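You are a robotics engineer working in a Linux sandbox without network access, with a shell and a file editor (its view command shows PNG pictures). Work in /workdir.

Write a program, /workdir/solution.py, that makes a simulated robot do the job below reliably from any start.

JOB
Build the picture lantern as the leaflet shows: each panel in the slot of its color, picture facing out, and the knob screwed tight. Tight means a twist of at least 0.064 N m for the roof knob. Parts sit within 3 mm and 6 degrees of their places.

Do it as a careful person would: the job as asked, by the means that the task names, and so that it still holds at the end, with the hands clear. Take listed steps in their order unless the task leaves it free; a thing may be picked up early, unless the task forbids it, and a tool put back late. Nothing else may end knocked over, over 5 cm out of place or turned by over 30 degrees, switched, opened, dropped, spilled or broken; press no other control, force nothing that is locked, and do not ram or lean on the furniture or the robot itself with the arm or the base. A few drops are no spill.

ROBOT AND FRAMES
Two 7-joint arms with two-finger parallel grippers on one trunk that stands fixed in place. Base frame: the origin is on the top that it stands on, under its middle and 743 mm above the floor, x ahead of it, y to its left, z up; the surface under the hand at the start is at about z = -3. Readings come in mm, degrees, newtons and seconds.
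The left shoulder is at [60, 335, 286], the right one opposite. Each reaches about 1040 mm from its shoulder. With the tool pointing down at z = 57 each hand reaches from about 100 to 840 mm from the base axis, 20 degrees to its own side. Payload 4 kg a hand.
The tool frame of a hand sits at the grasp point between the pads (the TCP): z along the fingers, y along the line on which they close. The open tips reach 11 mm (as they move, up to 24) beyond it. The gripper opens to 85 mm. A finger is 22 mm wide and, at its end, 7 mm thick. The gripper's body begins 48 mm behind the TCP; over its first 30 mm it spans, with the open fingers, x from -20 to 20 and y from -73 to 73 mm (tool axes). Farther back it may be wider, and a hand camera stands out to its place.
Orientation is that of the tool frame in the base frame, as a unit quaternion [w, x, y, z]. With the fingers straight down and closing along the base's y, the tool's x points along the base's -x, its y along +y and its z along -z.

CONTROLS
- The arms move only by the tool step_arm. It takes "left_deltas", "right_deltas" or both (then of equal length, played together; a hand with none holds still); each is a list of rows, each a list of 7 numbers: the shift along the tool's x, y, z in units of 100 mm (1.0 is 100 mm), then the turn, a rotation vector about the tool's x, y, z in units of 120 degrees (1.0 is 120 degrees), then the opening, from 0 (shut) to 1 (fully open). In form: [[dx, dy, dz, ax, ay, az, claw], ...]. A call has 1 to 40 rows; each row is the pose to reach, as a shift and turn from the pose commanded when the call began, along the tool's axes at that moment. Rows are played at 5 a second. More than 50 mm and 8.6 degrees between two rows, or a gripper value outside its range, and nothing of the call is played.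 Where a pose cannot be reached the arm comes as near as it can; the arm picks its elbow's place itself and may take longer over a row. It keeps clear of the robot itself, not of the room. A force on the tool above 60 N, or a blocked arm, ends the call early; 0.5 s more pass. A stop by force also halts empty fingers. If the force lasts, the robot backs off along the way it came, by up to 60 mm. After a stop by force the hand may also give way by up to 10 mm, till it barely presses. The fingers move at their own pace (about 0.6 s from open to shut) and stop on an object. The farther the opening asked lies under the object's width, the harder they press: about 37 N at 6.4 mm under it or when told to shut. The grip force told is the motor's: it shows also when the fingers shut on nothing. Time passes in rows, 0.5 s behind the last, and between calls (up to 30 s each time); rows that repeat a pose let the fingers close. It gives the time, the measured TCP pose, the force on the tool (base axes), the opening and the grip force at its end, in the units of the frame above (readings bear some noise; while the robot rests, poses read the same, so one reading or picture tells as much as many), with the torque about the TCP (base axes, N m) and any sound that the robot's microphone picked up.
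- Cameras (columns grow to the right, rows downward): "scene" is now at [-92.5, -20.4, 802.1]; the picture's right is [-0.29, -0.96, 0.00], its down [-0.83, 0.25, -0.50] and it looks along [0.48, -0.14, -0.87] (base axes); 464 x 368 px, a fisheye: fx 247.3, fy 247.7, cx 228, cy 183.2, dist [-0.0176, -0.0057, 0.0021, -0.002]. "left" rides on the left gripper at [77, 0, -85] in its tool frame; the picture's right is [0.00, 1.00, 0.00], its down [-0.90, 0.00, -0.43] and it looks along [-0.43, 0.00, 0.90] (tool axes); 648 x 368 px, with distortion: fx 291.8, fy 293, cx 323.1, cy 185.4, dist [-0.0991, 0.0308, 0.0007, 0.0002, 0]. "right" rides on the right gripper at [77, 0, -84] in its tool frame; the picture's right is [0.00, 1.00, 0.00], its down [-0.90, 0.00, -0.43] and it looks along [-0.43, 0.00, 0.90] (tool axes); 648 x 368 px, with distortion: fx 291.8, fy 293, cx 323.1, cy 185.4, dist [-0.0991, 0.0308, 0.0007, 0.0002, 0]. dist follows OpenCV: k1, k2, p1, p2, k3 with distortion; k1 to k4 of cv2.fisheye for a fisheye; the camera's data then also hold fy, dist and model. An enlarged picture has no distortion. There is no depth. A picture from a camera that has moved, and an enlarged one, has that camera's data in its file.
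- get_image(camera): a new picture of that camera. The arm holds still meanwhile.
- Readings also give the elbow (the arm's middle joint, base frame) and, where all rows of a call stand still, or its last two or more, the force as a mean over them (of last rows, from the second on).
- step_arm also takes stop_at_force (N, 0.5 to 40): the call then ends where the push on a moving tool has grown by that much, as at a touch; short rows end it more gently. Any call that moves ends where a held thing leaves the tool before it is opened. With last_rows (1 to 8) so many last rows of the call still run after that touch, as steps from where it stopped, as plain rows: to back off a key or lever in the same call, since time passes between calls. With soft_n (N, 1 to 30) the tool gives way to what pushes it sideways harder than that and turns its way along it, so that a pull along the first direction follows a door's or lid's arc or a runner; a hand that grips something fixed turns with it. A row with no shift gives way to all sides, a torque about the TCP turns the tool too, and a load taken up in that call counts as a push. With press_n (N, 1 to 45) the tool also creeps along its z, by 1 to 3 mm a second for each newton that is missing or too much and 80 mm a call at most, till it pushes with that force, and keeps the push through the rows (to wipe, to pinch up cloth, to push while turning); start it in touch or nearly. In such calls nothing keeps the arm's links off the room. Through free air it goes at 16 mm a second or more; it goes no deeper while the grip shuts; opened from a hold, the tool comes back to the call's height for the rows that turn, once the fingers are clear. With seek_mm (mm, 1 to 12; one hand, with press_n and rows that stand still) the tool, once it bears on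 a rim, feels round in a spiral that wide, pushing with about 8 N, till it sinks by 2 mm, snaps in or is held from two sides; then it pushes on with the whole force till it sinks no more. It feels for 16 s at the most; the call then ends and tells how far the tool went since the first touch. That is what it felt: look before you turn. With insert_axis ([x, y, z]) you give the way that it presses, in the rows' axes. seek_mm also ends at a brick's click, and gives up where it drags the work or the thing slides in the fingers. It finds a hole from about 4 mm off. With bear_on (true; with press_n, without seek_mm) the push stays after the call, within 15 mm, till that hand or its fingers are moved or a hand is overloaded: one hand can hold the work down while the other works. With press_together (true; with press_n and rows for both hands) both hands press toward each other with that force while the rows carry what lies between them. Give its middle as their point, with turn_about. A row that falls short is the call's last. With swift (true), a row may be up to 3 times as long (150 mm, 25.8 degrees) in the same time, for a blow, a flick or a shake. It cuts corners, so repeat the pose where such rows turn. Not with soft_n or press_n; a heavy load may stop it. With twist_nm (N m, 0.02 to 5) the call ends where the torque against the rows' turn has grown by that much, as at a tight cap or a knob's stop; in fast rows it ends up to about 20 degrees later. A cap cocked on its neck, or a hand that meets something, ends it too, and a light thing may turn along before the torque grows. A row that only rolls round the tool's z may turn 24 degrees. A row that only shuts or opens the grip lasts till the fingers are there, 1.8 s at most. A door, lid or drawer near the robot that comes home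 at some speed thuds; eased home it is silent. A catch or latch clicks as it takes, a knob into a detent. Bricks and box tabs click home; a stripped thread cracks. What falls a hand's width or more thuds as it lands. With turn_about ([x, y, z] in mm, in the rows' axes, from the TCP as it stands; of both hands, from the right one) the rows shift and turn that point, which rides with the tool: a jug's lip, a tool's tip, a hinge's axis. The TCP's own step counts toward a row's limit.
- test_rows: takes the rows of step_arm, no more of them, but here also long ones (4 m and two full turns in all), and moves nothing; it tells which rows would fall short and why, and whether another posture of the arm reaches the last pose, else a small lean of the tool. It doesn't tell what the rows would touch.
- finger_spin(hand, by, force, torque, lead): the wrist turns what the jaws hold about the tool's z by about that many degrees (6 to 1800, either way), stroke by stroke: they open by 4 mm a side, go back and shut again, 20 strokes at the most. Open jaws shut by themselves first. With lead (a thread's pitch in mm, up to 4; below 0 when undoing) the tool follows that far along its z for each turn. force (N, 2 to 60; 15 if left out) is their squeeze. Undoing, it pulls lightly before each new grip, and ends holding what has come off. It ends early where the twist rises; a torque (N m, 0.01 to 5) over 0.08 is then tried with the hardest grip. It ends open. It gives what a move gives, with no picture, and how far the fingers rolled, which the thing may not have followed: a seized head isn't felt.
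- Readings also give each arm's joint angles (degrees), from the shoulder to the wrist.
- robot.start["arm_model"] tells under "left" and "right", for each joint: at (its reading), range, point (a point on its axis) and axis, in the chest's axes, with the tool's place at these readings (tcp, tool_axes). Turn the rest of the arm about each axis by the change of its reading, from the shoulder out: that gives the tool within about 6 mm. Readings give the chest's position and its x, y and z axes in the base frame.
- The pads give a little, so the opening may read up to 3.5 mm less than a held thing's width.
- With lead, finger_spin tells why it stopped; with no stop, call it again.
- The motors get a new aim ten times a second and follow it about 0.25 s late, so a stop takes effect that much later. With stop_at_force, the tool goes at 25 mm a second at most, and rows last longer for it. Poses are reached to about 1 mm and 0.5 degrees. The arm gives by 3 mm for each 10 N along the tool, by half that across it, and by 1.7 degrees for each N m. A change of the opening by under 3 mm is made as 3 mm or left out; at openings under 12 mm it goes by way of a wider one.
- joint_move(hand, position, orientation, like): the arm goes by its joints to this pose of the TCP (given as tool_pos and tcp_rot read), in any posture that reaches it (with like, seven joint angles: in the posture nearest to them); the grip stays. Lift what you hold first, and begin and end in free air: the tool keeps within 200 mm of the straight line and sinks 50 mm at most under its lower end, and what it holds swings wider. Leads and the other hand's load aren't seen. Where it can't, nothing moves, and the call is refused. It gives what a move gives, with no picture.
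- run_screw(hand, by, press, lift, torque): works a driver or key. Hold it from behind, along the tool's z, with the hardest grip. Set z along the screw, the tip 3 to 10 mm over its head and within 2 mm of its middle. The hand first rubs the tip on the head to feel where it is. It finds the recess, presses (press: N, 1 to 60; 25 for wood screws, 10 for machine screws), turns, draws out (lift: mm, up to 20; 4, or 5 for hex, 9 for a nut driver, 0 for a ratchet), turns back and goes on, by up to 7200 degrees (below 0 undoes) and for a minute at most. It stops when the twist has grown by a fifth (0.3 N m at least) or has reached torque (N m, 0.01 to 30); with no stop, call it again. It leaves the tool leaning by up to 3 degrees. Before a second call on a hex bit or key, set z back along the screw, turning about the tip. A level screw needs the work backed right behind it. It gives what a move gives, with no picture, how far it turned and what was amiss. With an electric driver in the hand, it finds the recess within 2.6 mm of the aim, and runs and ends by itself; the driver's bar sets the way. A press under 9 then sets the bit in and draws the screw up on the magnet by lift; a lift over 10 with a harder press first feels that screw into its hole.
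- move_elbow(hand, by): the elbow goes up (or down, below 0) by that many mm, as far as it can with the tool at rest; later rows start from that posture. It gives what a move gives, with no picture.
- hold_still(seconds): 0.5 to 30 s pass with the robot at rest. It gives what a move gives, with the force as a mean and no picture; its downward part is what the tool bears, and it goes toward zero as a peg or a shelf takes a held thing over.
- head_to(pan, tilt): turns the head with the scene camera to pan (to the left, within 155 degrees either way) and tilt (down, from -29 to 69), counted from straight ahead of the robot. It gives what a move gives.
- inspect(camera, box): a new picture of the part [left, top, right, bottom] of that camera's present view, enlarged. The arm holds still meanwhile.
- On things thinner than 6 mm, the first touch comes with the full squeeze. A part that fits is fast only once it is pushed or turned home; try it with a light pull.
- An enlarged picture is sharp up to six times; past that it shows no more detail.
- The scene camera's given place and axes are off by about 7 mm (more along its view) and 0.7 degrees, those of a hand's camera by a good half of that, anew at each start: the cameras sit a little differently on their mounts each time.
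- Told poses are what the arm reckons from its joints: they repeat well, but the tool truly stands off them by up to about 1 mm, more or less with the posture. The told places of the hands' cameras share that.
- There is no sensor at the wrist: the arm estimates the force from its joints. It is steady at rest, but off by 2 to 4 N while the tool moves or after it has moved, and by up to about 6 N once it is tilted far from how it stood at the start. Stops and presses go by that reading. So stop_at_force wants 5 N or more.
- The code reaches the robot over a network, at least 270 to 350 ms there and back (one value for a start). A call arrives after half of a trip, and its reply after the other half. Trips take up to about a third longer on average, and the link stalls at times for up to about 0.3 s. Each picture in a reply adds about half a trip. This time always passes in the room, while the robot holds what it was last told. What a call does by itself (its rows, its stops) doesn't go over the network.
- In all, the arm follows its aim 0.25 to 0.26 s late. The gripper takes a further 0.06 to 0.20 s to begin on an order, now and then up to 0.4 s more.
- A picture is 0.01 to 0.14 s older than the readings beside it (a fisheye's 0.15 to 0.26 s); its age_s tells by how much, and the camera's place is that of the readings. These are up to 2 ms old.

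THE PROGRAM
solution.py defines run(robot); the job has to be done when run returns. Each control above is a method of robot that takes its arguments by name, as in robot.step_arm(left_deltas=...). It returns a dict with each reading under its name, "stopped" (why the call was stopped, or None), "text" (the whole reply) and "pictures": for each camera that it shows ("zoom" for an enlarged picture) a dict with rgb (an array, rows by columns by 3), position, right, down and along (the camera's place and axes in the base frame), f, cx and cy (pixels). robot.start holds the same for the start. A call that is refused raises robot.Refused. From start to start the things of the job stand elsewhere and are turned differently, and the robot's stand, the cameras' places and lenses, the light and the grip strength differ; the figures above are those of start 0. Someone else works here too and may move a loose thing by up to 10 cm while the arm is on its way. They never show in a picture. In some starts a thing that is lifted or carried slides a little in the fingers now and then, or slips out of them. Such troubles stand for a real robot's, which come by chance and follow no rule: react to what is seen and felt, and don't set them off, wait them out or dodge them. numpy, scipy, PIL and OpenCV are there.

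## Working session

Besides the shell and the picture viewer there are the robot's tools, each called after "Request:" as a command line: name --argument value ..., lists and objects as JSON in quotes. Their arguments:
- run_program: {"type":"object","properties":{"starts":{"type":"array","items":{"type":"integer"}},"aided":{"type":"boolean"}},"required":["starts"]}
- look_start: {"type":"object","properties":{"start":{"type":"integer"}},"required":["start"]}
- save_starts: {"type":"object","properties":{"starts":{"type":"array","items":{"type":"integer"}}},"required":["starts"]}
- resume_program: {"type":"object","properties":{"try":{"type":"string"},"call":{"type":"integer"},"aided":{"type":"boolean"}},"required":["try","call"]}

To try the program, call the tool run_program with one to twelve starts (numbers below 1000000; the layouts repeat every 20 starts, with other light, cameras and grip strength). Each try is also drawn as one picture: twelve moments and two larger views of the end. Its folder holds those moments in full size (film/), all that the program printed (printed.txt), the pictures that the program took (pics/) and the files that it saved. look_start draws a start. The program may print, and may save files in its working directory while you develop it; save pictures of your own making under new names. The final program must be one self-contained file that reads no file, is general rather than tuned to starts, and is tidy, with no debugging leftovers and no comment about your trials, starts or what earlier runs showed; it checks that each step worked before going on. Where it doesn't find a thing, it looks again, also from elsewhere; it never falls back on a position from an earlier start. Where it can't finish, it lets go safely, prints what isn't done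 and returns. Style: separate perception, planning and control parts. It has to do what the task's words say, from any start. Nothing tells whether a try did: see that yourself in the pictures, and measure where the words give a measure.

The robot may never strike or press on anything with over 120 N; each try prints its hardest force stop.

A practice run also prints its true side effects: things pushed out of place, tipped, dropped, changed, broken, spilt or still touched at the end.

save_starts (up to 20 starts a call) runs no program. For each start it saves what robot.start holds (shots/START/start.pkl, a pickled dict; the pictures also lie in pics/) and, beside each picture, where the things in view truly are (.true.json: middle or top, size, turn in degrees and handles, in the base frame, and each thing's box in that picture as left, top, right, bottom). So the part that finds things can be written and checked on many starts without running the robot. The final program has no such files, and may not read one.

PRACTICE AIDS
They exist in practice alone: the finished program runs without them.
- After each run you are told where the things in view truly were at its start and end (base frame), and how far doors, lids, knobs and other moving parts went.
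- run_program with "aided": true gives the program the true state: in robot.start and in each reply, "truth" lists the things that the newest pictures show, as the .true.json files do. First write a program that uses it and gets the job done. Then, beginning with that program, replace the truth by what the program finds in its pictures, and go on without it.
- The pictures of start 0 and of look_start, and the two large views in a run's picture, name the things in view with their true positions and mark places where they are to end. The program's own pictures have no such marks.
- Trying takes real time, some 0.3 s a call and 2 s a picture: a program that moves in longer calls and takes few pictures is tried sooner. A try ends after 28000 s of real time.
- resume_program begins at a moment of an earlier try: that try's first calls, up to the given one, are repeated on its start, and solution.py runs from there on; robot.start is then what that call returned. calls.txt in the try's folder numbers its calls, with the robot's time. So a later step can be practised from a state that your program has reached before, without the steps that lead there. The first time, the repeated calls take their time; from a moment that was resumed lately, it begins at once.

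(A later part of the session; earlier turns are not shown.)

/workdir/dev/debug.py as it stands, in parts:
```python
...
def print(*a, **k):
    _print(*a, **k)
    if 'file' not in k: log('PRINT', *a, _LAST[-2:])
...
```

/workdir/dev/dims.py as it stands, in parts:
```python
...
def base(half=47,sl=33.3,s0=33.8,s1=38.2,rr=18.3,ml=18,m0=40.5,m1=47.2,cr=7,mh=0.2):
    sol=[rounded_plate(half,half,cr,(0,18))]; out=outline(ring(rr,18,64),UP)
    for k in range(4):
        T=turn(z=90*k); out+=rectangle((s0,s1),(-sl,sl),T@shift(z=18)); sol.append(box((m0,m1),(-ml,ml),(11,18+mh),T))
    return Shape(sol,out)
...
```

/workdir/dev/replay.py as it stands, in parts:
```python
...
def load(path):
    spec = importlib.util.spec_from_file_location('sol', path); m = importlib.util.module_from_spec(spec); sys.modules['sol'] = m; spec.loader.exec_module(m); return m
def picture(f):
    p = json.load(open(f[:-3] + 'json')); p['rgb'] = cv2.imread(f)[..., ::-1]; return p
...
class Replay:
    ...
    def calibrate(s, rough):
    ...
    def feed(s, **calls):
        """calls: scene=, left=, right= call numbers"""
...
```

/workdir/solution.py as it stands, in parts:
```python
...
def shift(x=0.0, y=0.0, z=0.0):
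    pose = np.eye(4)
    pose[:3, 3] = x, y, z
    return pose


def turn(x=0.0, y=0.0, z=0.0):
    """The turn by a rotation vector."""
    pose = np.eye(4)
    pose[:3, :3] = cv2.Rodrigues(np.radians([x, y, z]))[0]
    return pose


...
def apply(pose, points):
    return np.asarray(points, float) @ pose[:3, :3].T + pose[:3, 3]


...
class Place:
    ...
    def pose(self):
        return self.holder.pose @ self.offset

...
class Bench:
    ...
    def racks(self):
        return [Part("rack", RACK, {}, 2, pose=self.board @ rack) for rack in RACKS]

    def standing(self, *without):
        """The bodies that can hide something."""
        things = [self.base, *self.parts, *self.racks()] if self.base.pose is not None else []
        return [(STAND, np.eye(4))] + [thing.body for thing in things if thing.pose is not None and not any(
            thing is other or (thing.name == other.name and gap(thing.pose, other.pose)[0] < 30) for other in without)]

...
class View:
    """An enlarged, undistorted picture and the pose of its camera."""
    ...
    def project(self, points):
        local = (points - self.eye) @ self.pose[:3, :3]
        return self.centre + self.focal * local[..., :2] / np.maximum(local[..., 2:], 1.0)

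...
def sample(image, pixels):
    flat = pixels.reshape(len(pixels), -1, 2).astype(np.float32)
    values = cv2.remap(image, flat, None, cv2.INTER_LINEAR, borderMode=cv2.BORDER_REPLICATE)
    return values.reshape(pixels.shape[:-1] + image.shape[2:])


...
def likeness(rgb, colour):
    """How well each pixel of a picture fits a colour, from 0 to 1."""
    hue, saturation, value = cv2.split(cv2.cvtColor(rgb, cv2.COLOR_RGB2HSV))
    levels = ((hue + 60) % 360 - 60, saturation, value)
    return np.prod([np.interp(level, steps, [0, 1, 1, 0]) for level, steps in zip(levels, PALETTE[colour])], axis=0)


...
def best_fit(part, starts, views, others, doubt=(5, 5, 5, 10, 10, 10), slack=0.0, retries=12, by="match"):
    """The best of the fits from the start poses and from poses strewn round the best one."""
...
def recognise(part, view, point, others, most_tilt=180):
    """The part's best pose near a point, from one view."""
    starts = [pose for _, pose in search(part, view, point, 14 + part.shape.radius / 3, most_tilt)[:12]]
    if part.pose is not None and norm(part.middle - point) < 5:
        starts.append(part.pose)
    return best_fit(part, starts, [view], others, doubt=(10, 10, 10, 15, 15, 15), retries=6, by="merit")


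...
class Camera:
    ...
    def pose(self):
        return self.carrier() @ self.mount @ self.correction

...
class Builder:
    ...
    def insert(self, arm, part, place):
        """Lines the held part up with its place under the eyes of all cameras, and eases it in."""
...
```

Request:
run_program --starts '[93,94,95,96,97,98,99,100,101,102]'

```text
start 93: the program ran to its end; ended at 984 s after 446 calls; force stops 0; side effects: none; picture: runs/048_start93/film.png
truly, at the start (base frame, mm): tulip panel middle [387.0, -153.0, 39.0], turned -94.0 degrees; sun panel middle [407.0, 161.0, 39.0], turned -94.0 degrees; leaf panel middle [400.0, 57.0, 39.0], turned -94.0 degrees; snowflake panel middle [380.0, -258.0, 39.0], turned -94.0 degrees; battery tea light middle [286.0, 209.0, 17.0], turned -119.0 degrees; lantern roof middle [289.0, -166.0, 25.0], turned 43.0 degrees; lantern leaflet middle [579.0, -87.0, 123.0], turned -89.0 degrees; folded yellow t-shirt middle [442.0, -494.0, 30.0], turned -93.0 degrees; lantern board middle [326.0, -44.0, 1.0], turned -94.0 degrees; folded yellow t-shirt middle [453.0, -502.0, 9.0], turned -95.0 degrees; lantern base middle [276.0, -40.0, 8.0], turned -94.0 degrees; shirts board middle [441.0, -497.0, -5.0], turned -94.0 degrees; yellow t-shirt middle [483.0, 384.0, 24.0], its own corners (two of the hem, then the upper outer ends) [[485.0, 318.0, -8.0], [484.0, 367.0, -8.0], [585.0, 411.0, -8.0], [407.0, 335.0, -8.0]], the middle of its top edge [501.0, 461.0, -8.0], 19% lying open
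truly, at the end (base frame, mm): tulip panel middle [238.0, -38.0, 43.0], turned -95.0 degrees; sun panel middle [272.0, -78.0, 43.0], turned -5.0 degrees; leaf panel middle [312.0, -44.0, 43.0], turned 85.0 degrees; snowflake panel middle [278.0, -3.0, 43.0], turned 175.0 degrees; battery tea light middle [275.0, -40.0, 30.0], turned -135.0 degrees; lantern roof middle [275.0, -41.0, 100.0], turned 85.0 degrees; roof knob middle [275.0, -41.0, 131.0], turned 174.0 degrees; folded yellow t-shirt middle [442.0, -494.0, 30.0], turned -93.0 degrees; yellow t-shirt middle [483.0, 384.0, 24.0], its own corners (two of the hem, then the upper outer ends) [[485.0, 318.0, -8.0], [484.0, 367.0, -8.0], [585.0, 411.0, -8.0], [407.0, 335.0, -8.0]], the middle of its top edge [501.0, 461.0, -8.0], 19% lying open; folded yellow t-shirt middle [453.0, -502.0, 9.0], turned -95.0 degrees; shirts board middle [441.0, -497.0, -5.0], turned -94.0 degrees

start 94: the program ran to its end; ended at 1057 s after 467 calls; force stops 0; side effects: none; picture: runs/048_start94/film.png
truly, at the start (base frame, mm): tulip panel middle [385.0, -115.0, 43.0], turned -86.0 degrees; sun panel middle [361.0, 199.0, 43.0], turned -86.0 degrees; leaf panel middle [369.0, 94.0, 43.0], turned -86.0 degrees; snowflake panel middle [393.0, -220.0, 43.0], turned -86.0 degrees; battery tea light middle [230.0, 184.0, 21.0], turned 104.0 degrees; lantern roof middle [289.0, -186.0, 29.0], turned -72.0 degrees; lantern leaflet middle [567.0, 92.0, 127.0], turned -79.0 degrees; yellow t-shirt middle [404.0, 430.0, 28.0], its own corners (two of the hem, then the upper outer ends) [[416.0, 365.0, -4.0], [407.0, 413.0, -4.0], [501.0, 471.0, -4.0], [336.0, 371.0, -4.0]], the middle of its top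 edge [411.0, 509.0, -4.0], 19% lying open; lantern board middle [309.0, -16.0, 5.0], turned -86.0 degrees; lantern base middle [260.0, -19.0, 12.0], turned -86.0 degrees; folded yellow t-shirt middle [489.0, -445.0, 34.0], turned -84.0 degrees; folded yellow t-shirt middle [500.0, -451.0, 13.0], turned -87.0 degrees; shirts board middle [488.0, -448.0, -1.0], turned -86.0 degrees
truly, at the end (base frame, mm): tulip panel middle [222.0, -22.0, 47.0], turned -87.0 degrees; sun panel middle [262.0, -57.0, 47.0], turned 3.0 degrees; leaf panel middle [297.0, -17.0, 47.0], turned 93.0 degrees; snowflake panel middle [257.0, 16.0, 47.0], turned -177.0 degrees; lantern roof middle [259.0, -19.0, 104.0], turned -87.0 degrees; roof knob middle [259.0, -19.0, 135.0], turned -148.0 degrees; yellow t-shirt middle [404.0, 430.0, 28.0], its own corners (two of the hem, then the upper outer ends) [[416.0, 365.0, -4.0], [407.0, 413.0, -4.0], [501.0, 471.0, -4.0], [336.0, 371.0, -4.0]], the middle of its top edge [411.0, 509.0, -4.0], 19% lying open; folded yellow t-shirt middle [489.0, -445.0, 34.0], turned -84.0 degrees; folded yellow t-shirt middle [500.0, -451.0, 13.0], turned -87.0 degrees; shirts board middle [488.0, -448.0, -1.0], turned -86.0 degrees

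start 95: the program ran to its end; ended at 1282 s after 579 calls; force stops 0; side effects: none; picture: runs/048_start95/film.png
truly, at the start (base frame, mm): tulip panel middle [390.0, -114.0, 42.0], turned -87.0 degrees; sun panel middle [372.0, 201.0, 42.0], turned -87.0 degrees; leaf panel middle [378.0, 96.0, 42.0], turned -87.0 degrees; snowflake panel middle [396.0, -219.0, 42.0], turned -87.0 degrees; battery tea light middle [208.0, 148.0, 21.0], turned -37.0 degrees; lantern roof middle [299.0, -147.0, 29.0], turned -102.0 degrees; folded yellow t-shirt middle [487.0, -446.0, 33.0], turned -85.0 degrees; folded yellow t-shirt middle [498.0, -453.0, 12.0], turned -88.0 degrees; shirts board middle [486.0, -449.0, -2.0], turned -87.0 degrees; lantern board middle [316.0, -13.0, 4.0], turned -87.0 degrees; lantern leaflet middle [598.0, -82.0, 127.0], turned -85.0 degrees; lantern base middle [266.0, -16.0, 11.0], turned -87.0 degrees; yellow t-shirt middle [419.0, 431.0, 28.0], its own corners (two of the hem, then the upper outer ends) [[430.0, 366.0, -4.0], [422.0, 414.0, -4.0], [517.0, 470.0, -5.0], [350.0, 373.0, -5.0]], the middle of its top edge [428.0, 510.0, -4.0], 19% lying open
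truly, at the end (base frame, mm): tulip panel middle [228.0, -17.0, 46.0], turned -88.0 degrees; sun panel middle [267.0, -53.0, 46.0], turned 2.0 degrees; leaf panel middle [302.0, -14.0, 46.0], turned 92.0 degrees; snowflake panel middle [264.0, 22.0, 46.0], turned -178.0 degrees; lantern roof middle [265.0, -15.0, 104.0], turned -88.0 degrees; roof knob middle [265.0, -15.0, 135.0], turned -102.0 degrees; yellow t-shirt middle [419.0, 431.0, 28.0], its own corners (two of the hem, then the upper outer ends) [[430.0, 366.0, -4.0], [422.0, 414.0, -4.0], [517.0, 470.0, -5.0], [350.0, 373.0, -5.0]], the middle of its top edge [428.0, 510.0, -4.0], 19% lying open; folded yellow t-shirt middle [487.0, -446.0, 33.0], turned -85.0 degrees; folded yellow t-shirt middle [498.0, -453.0, 12.0], turned -88.0 degrees; shirts board middle [486.0, -449.0, -2.0], turned -87.0 degrees
Trying again: the right hand did not get hold of the yellow panel.

start 96: the program ran to its end; ended at 1064 s after 476 calls; force stops 0; side effects: none; picture: runs/048_start96/film.png
truly, at the start (base frame, mm): tulip panel middle [343.0, -197.0, 45.0], turned -96.0 degrees; sun panel middle [375.0, 116.0, 45.0], turned -96.0 degrees; leaf panel middle [364.0, 12.0, 45.0], turned -96.0 degrees; snowflake panel middle [332.0, -301.0, 45.0], turned -96.0 degrees; battery tea light middle [256.0, 138.0, 24.0], turned -82.0 degrees; lantern roof middle [128.0, -215.0, 29.0], turned -109.0 degrees; roof knob middle [242.0, -172.0, 17.0], turned -69.0 degrees; folded yellow t-shirt middle [386.0, -540.0, 37.0], turned -95.0 degrees; folded yellow t-shirt middle [396.0, -549.0, 15.0], turned -97.0 degrees; shirts board middle [384.0, -543.0, 1.0], turned -96.0 degrees; lantern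 leaflet middle [588.0, 15.0, 130.0], turned -94.0 degrees; lantern board middle [286.0, -85.0, 7.0], turned -96.0 degrees; yellow t-shirt middle [459.0, 336.0, 31.0], its own corners (two of the hem, then the upper outer ends) [[459.0, 270.0, -1.0], [459.0, 319.0, -1.0], [561.0, 359.0, -2.0], [381.0, 290.0, -1.0]], the middle of its top edge [480.0, 413.0, -1.0], 19% lying open; lantern base middle [236.0, -80.0, 14.0], turned -96.0 degrees
truly, at the end (base frame, mm): tulip panel middle [200.0, -76.0, 49.0], turned -96.0 degrees; sun panel middle [233.0, -117.0, 49.0], turned -6.0 degrees; leaf panel middle [274.0, -84.0, 49.0], turned 84.0 degrees; snowflake panel middle [241.0, -43.0, 49.0], turned 174.0 degrees; battery tea light middle [237.0, -80.0, 37.0], turned -131.0 degrees; lantern roof middle [237.0, -80.0, 107.0], turned 173.0 degrees; roof knob middle [237.0, -80.0, 138.0], turned -83.0 degrees; folded yellow t-shirt middle [386.0, -540.0, 37.0], turned -95.0 degrees; folded yellow t-shirt middle [396.0, -549.0, 15.0], turned -97.0 degrees; yellow t-shirt middle [459.0, 336.0, 31.0], its own corners (two of the hem, then the upper outer ends) [[459.0, 270.0, -1.0], [459.0, 319.0, -1.0], [561.0, 359.0, -2.0], [381.0, 290.0, -1.0]], the middle of its top edge [480.0, 413.0, -1.0], 19% lying open; shirts board middle [384.0, -543.0, 1.0], turned -96.0 degrees
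Trying again: the tea light has moved.

start 97: the program ran to its end; ended at 1086 s after 466 calls; force stops 0; side effects: none; picture: runs/048_start97/film.png
truly, at the start (base frame, mm): tulip panel middle [388.0, -123.0, 45.0], turned -86.0 degrees; sun panel middle [367.0, 191.0, 45.0], turned -86.0 degrees; leaf panel middle [374.0, 86.0, 45.0], turned -86.0 degrees; snowflake panel middle [396.0, -228.0, 45.0], turned -86.0 degrees; battery tea light middle [306.0, 263.0, 20.0], turned 136.0 degrees; lantern roof middle [246.0, -143.0, 32.0], turned 0.0 degrees; roof knob middle [146.0, -231.0, 10.0], turned 89.0 degrees; lantern leaflet middle [568.0, 85.0, 130.0], turned -89.0 degrees; lantern board middle [313.0, -23.0, 7.0], turned -86.0 degrees; lantern base middle [264.0, -26.0, 14.0], turned -86.0 degrees; yellow t-shirt middle [412.0, 422.0, 31.0], its own corners (two of the hem, then the upper outer ends) [[423.0, 357.0, -1.0], [415.0, 405.0, -1.0], [509.0, 462.0, -2.0], [343.0, 363.0, -2.0]], the middle of its top edge [420.0, 501.0, -1.0], 19% lying open; folded yellow t-shirt middle [489.0, -454.0, 36.0], turned -85.0 degrees
truly, at the end (base frame, mm): tulip panel middle [225.0, -29.0, 49.0], turned -87.0 degrees; sun panel middle [265.0, -64.0, 49.0], turned 3.0 degrees; leaf panel middle [300.0, -25.0, 49.0], turned 93.0 degrees; snowflake panel middle [261.0, 11.0, 49.0], turned -177.0 degrees; battery tea light middle [263.0, -27.0, 37.0], turned 161.0 degrees; lantern roof middle [262.0, -27.0, 107.0], turned 3.0 degrees; roof knob middle [262.0, -27.0, 137.0], turned -12.0 degrees; yellow t-shirt middle [412.0, 422.0, 31.0], its own corners (two of the hem, then the upper outer ends) [[423.0, 357.0, -1.0], [415.0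, 405.0, -1.0], [509.0, 462.0, -2.0], [343.0, 363.0, -2.0]], the middle of its top edge [420.0, 501.0, -1.0], 19% lying open; folded yellow t-shirt middle [489.0, -454.0, 36.0], turned -85.0 degrees; folded yellow t-shirt middle [501.0, -461.0, 15.0], turned -87.0 degrees; shirts board middle [488.0, -457.0, 1.0], turned -86.0 degrees

start 98: the program ran to its end; ended at 1034 s after 461 calls; force stops 0; side effects: none; picture: runs/048_start98/film.png
truly, at the start (base frame, mm): tulip panel middle [378.0, -1.0, 45.0], turned -87.0 degrees; sun panel middle [362.0, 313.0, 45.0], turned -87.0 degrees; leaf panel middle [367.0, 209.0, 45.0], turned -87.0 degrees; snowflake panel middle [384.0, -106.0, 45.0], turned -87.0 degrees; battery tea light middle [209.0, 298.0, 23.0], turned -29.0 degrees; lantern roof middle [251.0, -81.0, 31.0], turned -2.0 degrees; roof knob middle [113.0, 38.0, 9.0], turned 161.0 degrees; yellow t-shirt middle [411.0, 543.0, 30.0], its own corners (two of the hem, then the upper outer ends) [[421.0, 478.0, -2.0], [414.0, 526.0, -2.0], [509.0, 582.0, -2.0], [341.0, 486.0, -2.0]], the middle of its top edge [420.0, 622.0, -1.0], 19% lying open; lantern leaflet middle [578.0, 72.0, 130.0], turned -90.0 degrees; lantern board middle [305.0, 100.0, 7.0], turned -87.0 degrees; lantern base middle [255.0, 98.0, 14.0], turned -87.0 degrees
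truly, at the end (base frame, mm): tulip panel middle [218.0, 96.0, 49.0], turned -88.0 degrees; sun panel middle [257.0, 60.0, 49.0], turned 2.0 degrees; leaf panel middle [291.0, 99.0, 49.0], turned 92.0 degrees; lantern roof middle [255.0, 98.0, 106.0], turned 2.0 degrees; roof knob middle [255.0, 98.0, 137.0], turned 166.0 degrees; yellow t-shirt middle [411.0, 543.0, 30.0], its own corners (two of the hem, then the upper outer ends) [[421.0, 478.0, -2.0], [414.0, 526.0, -2.0], [509.0, 582.0, -2.0], [341.0, 486.0, -2.0]], the middle of its top edge [420.0, 622.0, -1.0], 19% lying open; folded yellow t-shirt middle [474.0, -333.0, 36.0], turned -86.0 degrees; folded yellow t-shirt middle [485.0, -340.0, 15.0], turned -88.0 degrees; shirts board middle [473.0, -337.0, 1.0], turned -87.0 degrees

start 99: the program ran to its end; ended at 1003 s after 447 calls; force stops 0; side effects: none; picture: runs/048_start99/film.png
truly, at the start (base frame, mm): tulip panel middle [402.0, 31.0, 41.0], turned -83.0 degrees; sun panel middle [364.0, 344.0, 41.0], turned -83.0 degrees; leaf panel middle [377.0, 239.0, 41.0], turned -83.0 degrees; snowflake panel middle [415.0, -73.0, 41.0], turned -83.0 degrees; battery tea light middle [167.0, 275.0, 16.0], turned 73.0 degrees; lantern roof middle [210.0, -12.0, 26.0], turned 8.0 degrees; roof knob middle [255.0, -103.0, 13.0], turned 62.0 degrees; yellow t-shirt middle [397.0, 576.0, 26.0], its own corners (two of the hem, then the upper outer ends) [[411.0, 512.0, -6.0], [401.0, 560.0, -6.0], [492.0, 622.0, -6.0], [331.0, 514.0, -6.0]], the middle of its top edge [400.0, 656.0, -5.0], 19% lying open; lantern leaflet middle [580.0, 151.0, 126.0], turned -86.0 degrees; lantern base middle [272.0, 121.0, 10.0],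 turned -83.0 degrees; lantern board middle [322.0, 127.0, 3.0], turned -83.0 degrees
truly, at the end (base frame, mm): tulip panel middle [235.0, 117.0, 45.0], turned -84.0 degrees; sun panel middle [276.0, 84.0, 45.0], turned 6.0 degrees; leaf panel middle [310.0, 125.0, 45.0], turned 96.0 degrees; lantern roof middle [272.0, 121.0, 103.0], turned 6.0 degrees; roof knob middle [272.0, 121.0, 133.0], turned 112.0 degrees; yellow t-shirt middle [397.0, 576.0, 26.0], its own corners (two of the hem, then the upper outer ends) [[411.0, 512.0, -6.0], [401.0, 560.0, -6.0], [492.0, 622.0, -6.0], [331.0, 514.0, -6.0]], the middle of its top edge [400.0, 656.0, -5.0], 19% lying open; folded yellow t-shirt middle [520.0, -294.0, 32.0], turned -82.0 degrees; folded yellow t-shirt middle [532.0, -300.0, 11.0], turned -84.0 degrees; shirts board middle [520.0, -297.0, -3.0], turned -83.0 degrees; lantern leaflet middle [580.0, 151.0, 126.0], turned -86.0 degrees

start 100: the program ran to its end; ended at 972 s after 439 calls; force stops 0; side effects: none; picture: runs/048_start100/film.png
truly, at the start (base frame, mm): tulip panel middle [405.0, -151.0, 40.0], turned -91.0 degrees; sun panel middle [411.0, 164.0, 40.0], turned -91.0 degrees; leaf panel middle [409.0, 59.0, 40.0], turned -91.0 degrees; snowflake panel middle [403.0, -256.0, 40.0], turned -91.0 degrees; battery tea light middle [305.0, 162.0, 19.0], turned -108.0 degrees; lantern roof middle [206.0, -219.0, 25.0], turned -164.0 degrees; roof knob middle [311.0, -136.0, 12.0], turned -159.0 degrees; lantern leaflet middle [624.0, -12.0, 125.0], turned -95.0 degrees; folded yellow t-shirt middle [477.0, -489.0, 31.0], turned -90.0 degrees; lantern board middle [339.0, -45.0, 2.0], turned -91.0 degrees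; folded yellow t-shirt middle [488.0, -497.0, 10.0], turned -92.0 degrees; lantern base middle [289.0, -44.0, 9.0], turned -91.0 degrees; shirts board middle [476.0, -492.0, -4.0], turned -91.0 degrees; yellow t-shirt middle [476.0, 390.0, 25.0], its own corners (two of the hem, then the upper outer ends) [[481.0, 324.0, -7.0], [477.0, 373.0, -7.0], [576.0, 422.0, -7.0], [402.0, 337.0, -7.0]], the middle of its top edge [490.0, 468.0, -6.0], 19% lying open
truly, at the end (base frame, mm): tulip panel middle [252.0, -43.0, 44.0], turned -92.0 degrees; sun panel middle [288.0, -81.0, 44.0], turned -2.0 degrees; leaf panel middle [327.0, -45.0, 44.0], turned 88.0 degrees; snowflake panel middle [291.0, -8.0, 44.0], turned 178.0 degrees; battery tea light middle [290.0, -43.0, 32.0], turned -118.0 degrees; lantern roof middle [289.0, -44.0, 102.0], turned 178.0 degrees; roof knob middle [289.0, -44.0, 132.0], turned -153.0 degrees; folded yellow t-shirt middle [477.0, -489.0, 31.0], turned -90.0 degrees; yellow t-shirt middle [476.0, 390.0, 25.0], its own corners (two of the hem, then the upper outer ends) [[481.0, 324.0, -7.0], [477.0, 373.0, -7.0], [576.0, 422.0, -7.0], [402.0, 337.0, -7.0]], the middle of its top edge [490.0, 468.0, -6.0], 19% lying open; folded yellow t-shirt middle [488.0, -497.0, 10.0], turned -92.0 degrees; shirts board middle [476.0, -492.0, -4.0], turned -91.0 degrees

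start 101: the program ran to its end; ended at 966 s after 437 calls; force stops 0; side effects: none; picture: runs/048_start101/film.png
truly, at the start (base frame, mm): tulip panel middle [360.0, -32.0, 42.0], turned -93.0 degrees; sun panel middle [377.0, 283.0, 42.0], turned -93.0 degrees; leaf panel middle [372.0, 178.0, 42.0], turned -93.0 degrees; snowflake panel middle [354.0, -137.0, 42.0], turned -93.0 degrees; battery tea light middle [245.0, 301.0, 21.0], turned 66.0 degrees; lantern roof middle [196.0, -56.0, 29.0], turned -150.0 degrees; roof knob middle [145.0, -202.0, 6.0], turned -42.0 degrees; yellow t-shirt middle [450.0, 506.0, 28.0], its own corners (two of the hem, then the upper outer ends) [[453.0, 440.0, -4.0], [451.0, 489.0, -4.0], [552.0, 534.0, -5.0], [375.0, 456.0, -5.0]], the middle of its top edge [468.0, 584.0, -4.0], 19% lying open; lantern leaflet middle [571.0, 51.0, 127.0], turned -99.0 degrees; lantern board middle [298.0, 77.0, 4.0], turned -93.0 degrees; lantern base middle [248.0, 79.0, 11.0], turned -93.0 degrees; folded yellow t-shirt middle [420.0, -372.0, 33.0], turned -92.0 degrees; folded yellow t-shirt middle [430.0, -381.0, 12.0], turned -94.0 degrees; shirts board middle [419.0, -376.0, -2.0], turned -93.0 degrees
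truly, at the end (base frame, mm): tulip panel middle [210.0, 82.0, 46.0], turned -94.0 degrees; sun panel middle [245.0, 42.0, 46.0], turned -4.0 degrees; leaf panel middle [285.0, 76.0, 46.0], turned 86.0 degrees; lantern roof middle [248.0, 79.0, 104.0], turned -94.0 degrees; roof knob middle [248.0, 79.0, 135.0], turned -124.0 degrees; yellow t-shirt middle [450.0, 506.0, 28.0], its own corners (two of the hem, then the upper outer ends) [[453.0, 440.0, -4.0], [451.0, 489.0, -4.0], [552.0, 534.0, -5.0], [375.0, 456.0, -5.0]], the middle of its top edge [468.0, 584.0, -4.0], 19% lying open; folded yellow t-shirt middle [420.0, -372.0, 33.0], turned -92.0 degrees; folded yellow t-shirt middle [430.0, -381.0, 12.0], turned -94.0 degrees; shirts board middle [419.0, -376.0, -2.0], turned -93.0 degrees

start 102: the program ran to its end; ended at 1015 s after 452 calls; force stops 0; side effects: none; picture: runs/048_start102/film.png
truly, at the start (base frame, mm): tulip panel middle [406.0, -70.0, 39.0], turned -87.0 degrees; sun panel middle [389.0, 244.0, 39.0], turned -87.0 degrees; leaf panel middle [394.0, 139.0, 39.0], turned -87.0 degrees; snowflake panel middle [412.0, -175.0, 39.0], turned -87.0 degrees; battery tea light middle [238.0, 146.0, 18.0], turned -141.0 degrees; lantern roof middle [251.0, -90.0, 26.0], turned 17.0 degrees; roof knob middle [317.0, -238.0, 11.0], turned 171.0 degrees; folded yellow t-shirt middle [503.0, -402.0, 30.0], turned -86.0 degrees; folded yellow t-shirt middle [514.0, -409.0, 9.0], turned -88.0 degrees; shirts board middle [502.0, -405.0, -5.0], turned -87.0 degrees; lantern leaflet middle [618.0, 126.0, 124.0], turned -90.0 degrees; lantern board middle [332.0, 31.0, 1.0], turned -87.0 degrees; lantern base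 middle [282.0, 28.0, 8.0], turned -87.0 degrees
truly, at the end (base frame, mm): tulip panel middle [245.0, 27.0, 43.0], turned -88.0 degrees; sun panel middle [284.0, -9.0, 43.0], turned 2.0 degrees; leaf panel middle [320.0, 29.0, 43.0], turned 92.0 degrees; snowflake panel middle [281.0, 66.0, 43.0], turned -178.0 degrees; lantern roof middle [283.0, 28.0, 101.0], turned 3.0 degrees; roof knob middle [283.0, 28.0, 132.0], turned 153.0 degrees; yellow t-shirt middle [437.0, 474.0, 25.0], its own corners (two of the hem, then the upper outer ends) [[447.0, 409.0, -7.0], [440.0, 457.0, -7.0], [534.0, 514.0, -8.0], [367.0, 416.0, -8.0]], the middle of its top edge [446.0, 553.0, -7.0], 19% lying open; folded yellow t-shirt middle [503.0, -402.0, 30.0], turned -86.0 degrees; folded yellow t-shirt middle [514.0, -409.0, 9.0], turned -88.0 degrees; shirts board middle [502.0, -405.0, -5.0], turned -87.0 degrees
```

```bash
cd /workdir && ls runs/048_start95 runs/048_start95/film; cat dev/pc.py; cat dev/mont.py | head -30; head -5 runs/048_start95/calls.txt; for s in 93 94 95 96 97 98 99 100 101 102; do echo -n "$s: "; grep -c finger_spin runs/048_start$s/calls.txt; done; cat runs/048_start95/printed.txt
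```

```text
runs/048_start95:
calls.txt
film
film.png
pics
printed.txt
solution.py

runs/048_start95/film:
00_0s.png
01_35s.png
02_73s.png
03_118s.png
04_186s.png
05_272s.png
06_431s.png
07_588s.png
08_796s.png
09_942s.png
10_1112s.png
11_1282s.png
"""pc.py run start cols scale call... : montage of the pictures of these calls"""
import sys,glob,subprocess
def pics(run,start):
    d=f'/workdir/runs/{run}_start{start}'
    calls=[int(l.split()[0]) for l in open(d+'/calls.txt') if l.split()[-1]=='inspect']
    fs=sorted(glob.glob(d+'/pics/*_zoom.png'),key=lambda f:int(f.split('/')[-1].split('_')[0]))
    return dict(zip(calls[-len(fs):],fs))
if __name__=='__main__':
    m=pics(*sys.argv[1:3])
    subprocess.run(['python','/workdir/dev/mont.py',*sys.argv[3:5],*[m[int(c)] for c in sys.argv[5:] if int(c) in m]])
import sys,cv2,numpy as np,os
def mont(files,out,cols=2,scale=1.0):
    ims=[cv2.imread(f) for f in files]
    ims=[cv2.resize(i,None,fx=scale,fy=scale,interpolation=cv2.INTER_CUBIC if scale>=1 else cv2.INTER_AREA) for i in ims]
    H=max(i.shape[0] for i in ims); W=max(i.shape[1] for i in ims)
    rows=(len(ims)+cols-1)//cols
    M=np.zeros((rows*H,cols*W,3),np.uint8)
    for k,(i,f) in enumerate(zip(ims,files)):
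        cv2.putText(i,os.path.basename(f),(3,14),0,0.45,(0,0,255),1)
        M[k//cols*H:k//cols*H+i.shape[0],k%cols*W:k%cols*W+i.shape[1]]=i
    cv2.imwrite(out,M); print(M.shape)
if __name__=='__main__':
    mont(sys.argv[3:],'/workdir/dev/v.png',int(sys.argv[1]),float(sys.argv[2]))
1 1.4 s head_to
2 1.8 s get_image
3 4.5 s move_elbow
4 10.5 s step_arm
5 12.1 s move_elbow
93: 20
94: 20
95: 20
96: 20
97: 20
98: 20
99: 20
100: 20
101: 20
102: 20
Trying again: the right hand did not get hold of the yellow panel.
```

View /workdir/runs/048_start95/film.png

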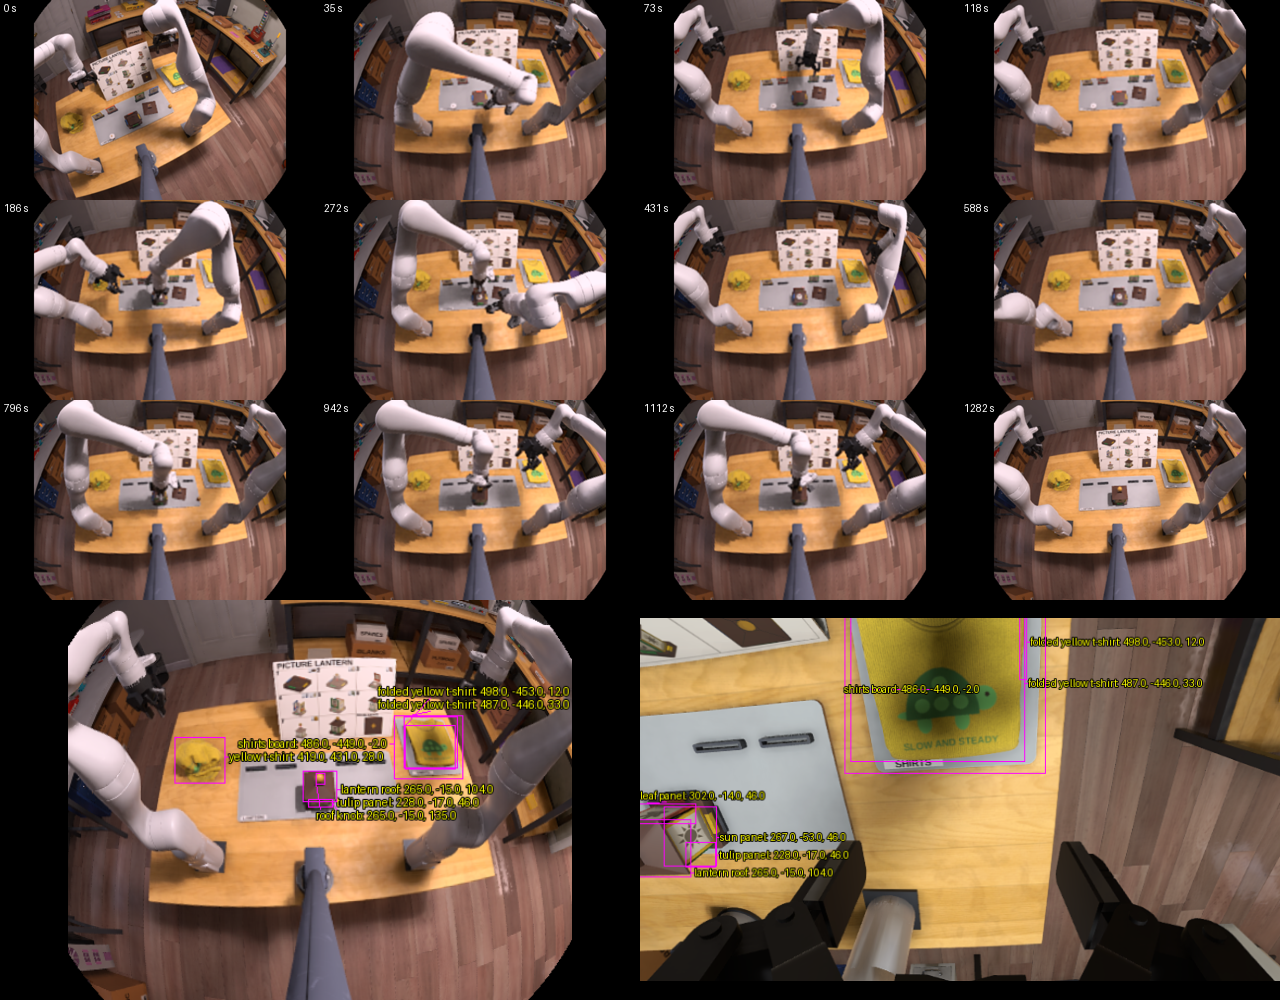

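```bash
cd /workdir && awk '$2>360 && $2<720 && $4=="inspect" {printf "%s(%ds) ", $1, $2}' runs/048_start95/calls.txt
```

```text
186(362s) 187(363s) 188(364s) 189(364s) 190(365s) 191(365s) 193(369s) 195(374s) 197(379s) 198(380s) 200(384s) 202(389s) 204(395s) 205(395s) 206(407s) 207(407s) 208(408s) 209(409s) 210(410s) 212(414s) 214(419s) 216(424s) 219(431s) 222(441s) 225(450s) 226(453s) 227(454s) 228(455s) 229(456s) 231(460s) 233(464s) 235(469s) 237(474s) 239(478s) 241(486s) 245(499s) 246(502s) 247(503s) 248(504s) 249(505s) 252(511s) 253(514s) 254(515s) 255(516s) 256(517s) 259(522s) 260(525s) 261(526s) 262(526s) 263(527s) 266(535s) 267(538s) 268(539s) 269(540s) 270(541s) 275(553s) 276(556s) 277(557s) 278(558s) 279(559s) 284(571s) 285(574s) 286(575s) 287(575s) 288(576s) 291(584s) 292(588s) 293(588s) 294(589s) 295(590s) 298(598s) 299(601s) 300(602s) 301(603s) 302(604s) 304(608s) 306(612s) 308(617s) 310(630s) 316(641s) 317(642s) 318(642s) 319(643s) 320(644s) 321(645s) 322(645s) 323(657s) 324(658s) 325(659s) 326(659s) 327(660s) 328(661s) 329(661s) 330(662s) 332(665s) 334(671s) 336(675s) 343(691s) 344(692s) 345(692s) 347(697s) 348(698s) 349(698s) 351(708s) 352(708s) 353(708s) 356(714s) 357(715s) 358(715s) 
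```

```bash
cd /workdir && python dev/pc.py 048 95 5 0.4 188 189 193 195 197 198 200 202 204 205 206 207 212 214 216 219 222 231 233 235 237 239 304 306 308
```

```text
(930, 1295, 3)
```

View /workdir/dev/v.png

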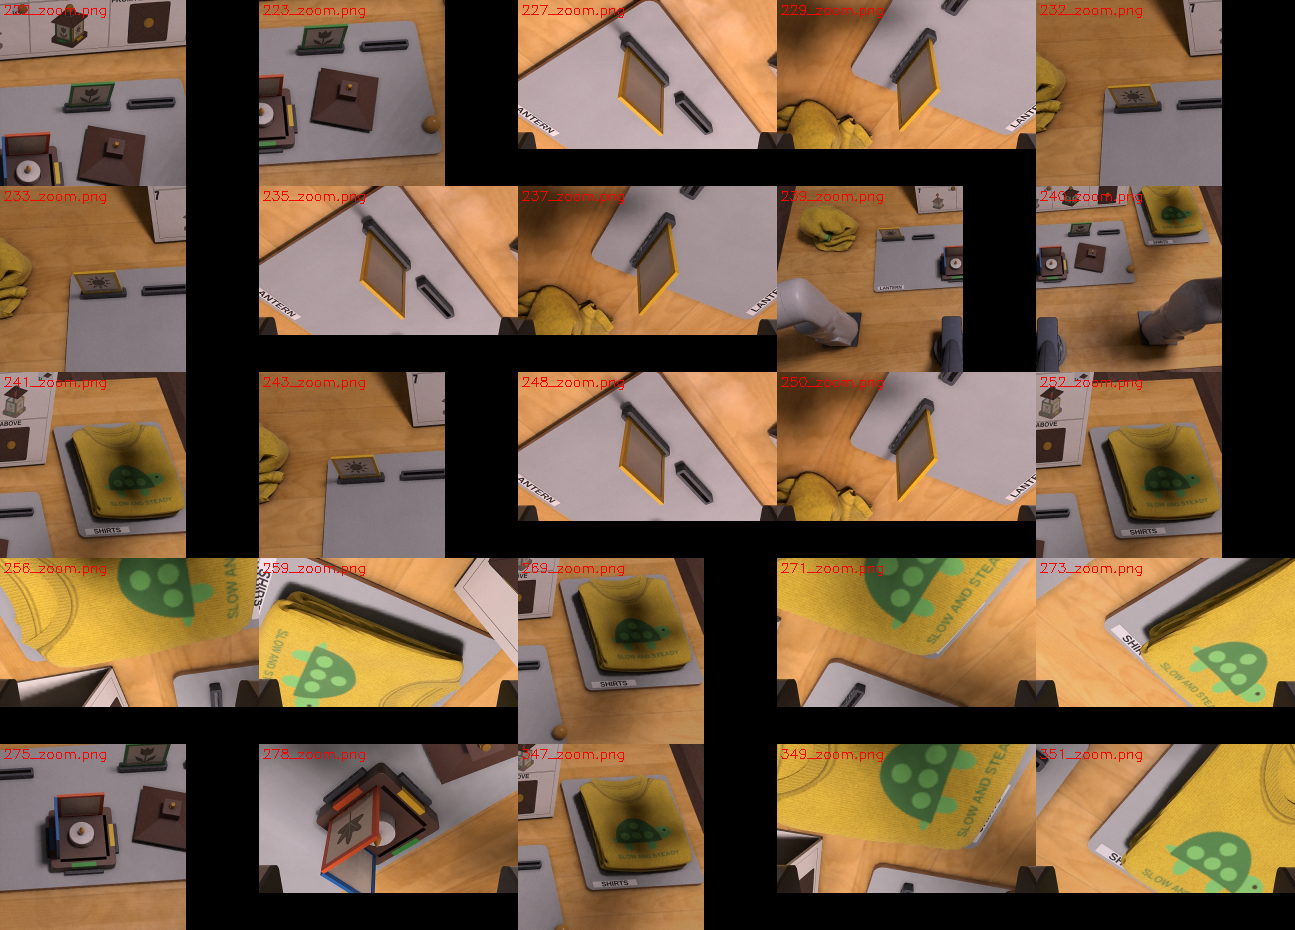

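```bash
cd /workdir && sed -n 1,157p src/40_search.py; sed -n 196,215p src/40_search.py; ls shots | tr '\n' ' '
```

```text
# ======================================================================================
# Perception: searching pictures for the parts
# ======================================================================================
# For each colour: hue, saturation and value, each as (none below, full from, full to, none above).

PALETTE = {
    "orange": ((-10, 4, 24, 34), (0.4, 0.58, 1, 2), (15, 45, 255, 256)),
    "amber": ((22, 32, 50, 60), (0.4, 0.62, 1, 2), (15, 45, 255, 256)),
    "yellow": ((32, 42, 64, 78), (0.35, 0.55, 1, 2), (15, 45, 255, 256)),
    "green": ((75, 100, 155, 175), (0.2, 0.4, 1, 2), (10, 30, 255, 256)),
    "blue": ((185, 203, 230, 255), (0.25, 0.45, 1, 2), (10, 30, 255, 256)),
    "brown": ((-25, 0, 34, 50), (0.08, 0.22, 0.72, 0.9), (8, 25, 135, 185)),
    "beige": ((-61, -60, 300, 301), (-1, 0, 0.42, 0.58), (10, 30, 255, 256)),
    "white": ((-61, -60, 300, 301), (-1, 0, 0.2, 0.36), (50, 110, 255, 256)),
}
TEMPLATE_RADIUS = 32  # pixels
EDGE_BINS = 8


def likeness(rgb, colour):
    """How well each pixel of a picture fits a colour, from 0 to 1."""
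    hue, saturation, value = cv2.split(cv2.cvtColor(rgb, cv2.COLOR_RGB2HSV))
    levels = ((hue + 60) % 360 - 60, saturation, value)
    return np.prod([np.interp(level, steps, [0, 1, 1, 0]) for level, steps in zip(levels, PALETTE[colour])], axis=0)


def paint_match(part, pose, views, others=()):
    """How well the views show the part's colours where the pose has them, from 0 to 1."""
    shown = []
    for colour, points in part.paint.items():
        points, found = apply(pose, points), []
        for view in views:
            pixels = view.project(points)
            seen = view.contains(pixels) & unhidden(points, view.eye, others)
            found.extend(likeness(sample(view.rgb, pixels[None]), colour)[0, seen])
        shown += [found] if found else []
    return float(np.sqrt(np.mean(shown[0]) * np.concatenate(shown).mean())) if shown else 0.0


def blending(part, pose, view):
    """The share of a round part's surroundings that has its very tint, as a fold of cloth would."""
    def tints(radius):
        points = apply(pose, part.shape.middle) + ring(radius, 0, 24) @ view.pose[:3, :3].T
        tones = sample(view.tones, view.project(points)[None])[0]
        return tones[:, 1:] / (tones[:, :1] + 1)

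    unlike = norm(tints(part.shape.radius + 2) - np.median(tints(0.4 * part.shape.radius), axis=0), axis=1)
    return (unlike < 0.13).mean()


def credit(breadth):
    """How much a match counts: a part seen edge-on, or mostly hidden, matches any stripe."""
    return np.interp(breadth, [0.1, 0.6], [0.68, 1])


def exposure(shape, pose, view, others):
    """The breadth that the view shows of the shape."""
    seen = unhidden(apply(pose, shape.probes[::4]), view.eye, others)
    return seen.mean() * shape.breadth(apply(inv(pose), view.eye) - shape.middle)


@lru_cache(maxsize=8)
def templates(part, distance):
    """The part's looks from all sides: its turns in a camera, and (channel, row, column) of its features in each."""
    shape, turns, features = part.shape, [], []
    paint = np.vstack(list(part.paint.values()))
    channels = np.repeat(EDGE_BINS + np.arange(len(part.paint)), [len(points) for points in part.paint.values()])
    step = 12 if part.folds else 18
    for polar in range(0, 181, step):
        count = int(30 * np.sin(np.radians(polar)) / part.folds) + 1 if part.folds else 1
        for spin in np.arange(count) * 360 / max(part.folds, 1) / count:
            side = turn(y=180 - polar) @ turn(z=spin)
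            pose = shift(z=distance) @ side @ shift(*-shape.middle)
            index = shape.visible(inv(pose)[:3, 3])
            index = index[np.linspace(0, len(index) - 1, 64).astype(int)]
            local = apply(pose, np.vstack([shape.points[index] + shape.tangents[index], shape.points[index], paint]))
            flat = (local[:, 0] + 1j * local[:, 1]) / local[:, 2] * distance * TEMPLATE_RADIUS / shape.radius
            for roll in range(0, 360, 10 if part.folds else step):
                ahead, spots = np.split(flat * np.exp(1j * np.radians(roll)), [64])
                bins = np.round(np.angle(ahead - spots[:64]) / np.pi * EDGE_BINS) % EDGE_BINS
                turns.append(turn(z=roll) @ side)
                features.append(np.c_[np.r_[bins, channels], spots.imag, spots.real].round().astype(np.int16))
    return np.array(turns), np.array(features)


def feature_maps(rgb, colours):
    """For each edge direction and each colour, how well the picture shows it at or near each pixel."""
    tones = rgb @ OPPONENT.T
    slope = (cv2.Sobel(tones, -1, 1, 0) + 1j * cv2.Sobel(tones, -1, 0, 1)) / 8
    edges = []
    for direction in np.exp(-1j * np.pi * np.arange(EDGE_BINS) / EDGE_BINS):
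        turned = slope * direction
        contrast = np.maximum(norm(turned.imag, axis=2) - 1.5 * norm(turned.real, axis=2), 0)
        edges.append(cv2.GaussianBlur(cv2.dilate(contrast / (contrast + 5), np.ones((3, 3))), (0, 0), 0.8))
    clutter = cv2.GaussianBlur(np.mean(edges, axis=0), (0, 0), 5)
    maps = [np.maximum(edge - 0.5 * clutter, 0) for edge in edges] + [likeness(rgb, colour) for colour in colours]
    return (255 * np.array(maps)).astype(np.uint8)


def best_spots(maps, features, reach):
    """For each template, its best score in the maps and the (row, column) by which it is shifted there."""
    windows = np.lib.stride_tricks.sliding_window_view(maps, (2 * reach + 1,) * 2, axis=(1, 2))[..., ::2, ::2]
    scores, spots = [], []
    for batch in np.array_split(features, len(features) // 50 + 1):
        sums = np.zeros((2, len(batch), reach + 1, reach + 1), np.uint16)
        for channel, row, column in batch.transpose(1, 2, 0):
            sums[int(channel[0] >= EDGE_BINS)] += windows[channel, row, column]
        totals = (sums[0] // 80 * (50 + sums[1] // (batch.shape[1] - 64))).reshape(len(batch), -1)
        scores.extend(totals.max(axis=1))
        spots.extend(totals.argmax(axis=1))
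    return np.array(scores) / 52000, 2 * np.transpose(np.divmod(spots, reach + 1))


def search(part, view, point, span, most_tilt=180):
    """(score, pose) of the best matches whose middle lies about level with the point and within span of it."""
    distance, scale = norm(point - view.eye), TEMPLATE_RADIUS / part.shape.radius
    reach, border = 2 * int(span * scale / 2), TEMPLATE_RADIUS + 8
    camera = placed(swing(view.pose[:3, 2], point - view.eye) @ view.pose, view.eye)
    rows, columns = np.mgrid[-reach - border:reach + border + 1, -reach - border:reach + border + 1] / scale
    plane = apply(camera, np.dstack([columns, rows, np.full(rows.shape, distance)]))
    pixels = view.project(plane)
    smooth = cv2.GaussianBlur(view.rgb, (0, 0), max(0.5, 0.5 * view.scale(point) / scale))
    maps = feature_maps(sample(smooth, pixels), part.paint) * view.contains(pixels, 0)

    turns, features = templates(part, round(2 ** (round(2 * np.log2(distance)) / 2)))
    allowed = (camera @ turns)[:, 2, 2] >= np.cos(np.radians(most_tilt))
    turns, features = turns[allowed], features[allowed] + np.int16([0, border, border])
    scores, spots = best_spots(maps, features, reach)
    scores *= credit(part.shape.breadth(turns[:, 2, :3]))
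    matches = []
    for k in np.argsort(-scores)[:60]:
        ray = plane[tuple(border + spots[k])] - view.eye
        middle = view.eye + ray * (point[2] - view.eye[2]) / min(ray[2], -1)
        matches.append((scores[k], placed(camera @ turns[k], middle) @ shift(*-part.shape.middle)))
    return matches


@dataclass
class Sighting:
    pose: np.ndarray
    edges: float
    paint: float
    exposure: float

    @property
    def match(self):
        """Ranks poses that lie close together."""
        return self.edges * np.interp(self.paint, [0, 0.6, 1], [0.2, 0.8, 1])

    @property
    def merit(self):
        """Ranks poses that may differ in every way."""
        return self.match * credit(self.exposure)



def picture_side(pose, views, others):
    """Above 0 if the views show a panel's picture on its +x side, or its blank back on the other."""
    ys, zs = np.meshgrid(np.linspace(-22, 22, 45), np.linspace(24, 68, 45))
    points = apply(pose, np.dstack([0 * ys, ys, zs]))
    vote = 0.0
    for view in views:
        facing = unit(view.eye - points[22, 22]) @ pose[:3, 0]
        pixels = view.project(points)
        seen = view.contains(pixels) & unhidden(points.reshape(-1, 3), view.eye, others).reshape(ys.shape)
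        if abs(facing) > 0.25 and seen.mean() > 0.7:
            grey = cv2.GaussianBlur(sample(view.tones, pixels)[..., 0], (0, 0), 0.7)
            fine_lines = grey < 0.9 * cv2.morphologyEx(grey, cv2.MORPH_CLOSE, np.ones((9, 9))) - 5
            vote += facing * min(fine_lines[seen].mean() / 0.07 - 1, 1)
    return vote


def right_way_round(part, pose, views, others):
    """A fitted pose, turned round if it is a panel's and has the picture on the wrong side."""
    return pose @ turn(z=180 * (part.shape is PANEL and picture_side(pose, views, others) < 0))
0 1 10 11 12 13 14 15 16 17 18 19 2 3 4 5 6 7 8 83 85 9 
```

Request:
save_starts --starts '[95]'

```text
shots/95: start.pkl, pics/000_scene.true.json, pics/000_right.true.json, pics/000_left.true.json
```

```bash
cd /workdir && cat > dev/t95.py <<'E'
import sys; sys.path.insert(0,'dev')
from replay import *
S = load('solution.py'); R = Replay(S, '048', 95); b = R.bench
R.calibrate(S.shift(266,-16,2) @ S.turn(z=3))
print(b.base.pose[:3,3])
p = b.panels[2]
R.feed(scene=198)
hv = S.View(picture(R.P[198]), R.L.head.correction)
starts=[rack.pose @ S.shift(z=5) @ S.turn(y=d) @ S.shift(z=-5) for rack in b.racks() for d in (-6,0,4)]
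g = S.best_fit(p, starts, [hv], b.standing(p), doubt=(2,2,1,1,6,1)); p.pose=g.pose
print('head', g.edges, g.paint, p.middle)
vs=[S.View(picture(R.P[c]), R.arms['left'].camera.correction) for c in (193,195)]
st=[p.pose]+[S.recognise(p,v,p.middle,b.standing(p)).pose for v in vs]
g=S.best_fit(p,st,vs,b.standing(p),slack=0.2,retries=20,by='merit')
print(g.edges,g.paint,g.exposure,g.merit)
for v in vs+[hv]:
    for col,pts in p.paint.items():
        px=S.sample(v.rgb, v.project(S.apply(g.pose,pts))[None])
        print(col, S.likeness(px,col).mean().round(2), np.percentile(cv2.cvtColor(px,cv2.COLOR_RGB2HSV)[0],[20,50,80],axis=0).T.ravel())
    px=S.sample(v.rgb, v.project(S.apply(b.board,np.array([[70,170,0],[80,200,0],[60,190,0.]])))[None])
    print('board',px[0].mean(0))
E
python dev/t95.py
```

```text
[265.77 -14.76   1.54]
head 0.7944938337067957 0.47290727380483866 [369.74 201.39  42.22]
0.7867785596909612 0.3661597025214908 0.8058962324048501 0.4454423153049216
yellow 0.19 [ 31.78  33.64  35.71   0.76   0.79   0.83  89.22 118.73 179.22]
beige 1.0 [ 17.72  18.1   19.81   0.3    0.31   0.33 130.24 134.52 140.05]
board [155.57 119.95  96.07]
yellow 0.33 [ 30.58  35.84  39.55   0.53   0.77   0.83 109.23 147.03 251.71]
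beige 1.0 [ 18.33  19.36  20.25   0.28   0.31   0.34 114.18 116.31 123.56]
board [183.55 165.22 168.52]
yellow 0.37 [ 30.41  34.57  40.23   0.57   0.7    0.8   71.72  94.06 178.54]
beige 1.0 [14.22 15.86 18.94  0.22  0.24  0.28 90.68 92.39 96.86]
board [129.68 119.04 124.08]
```

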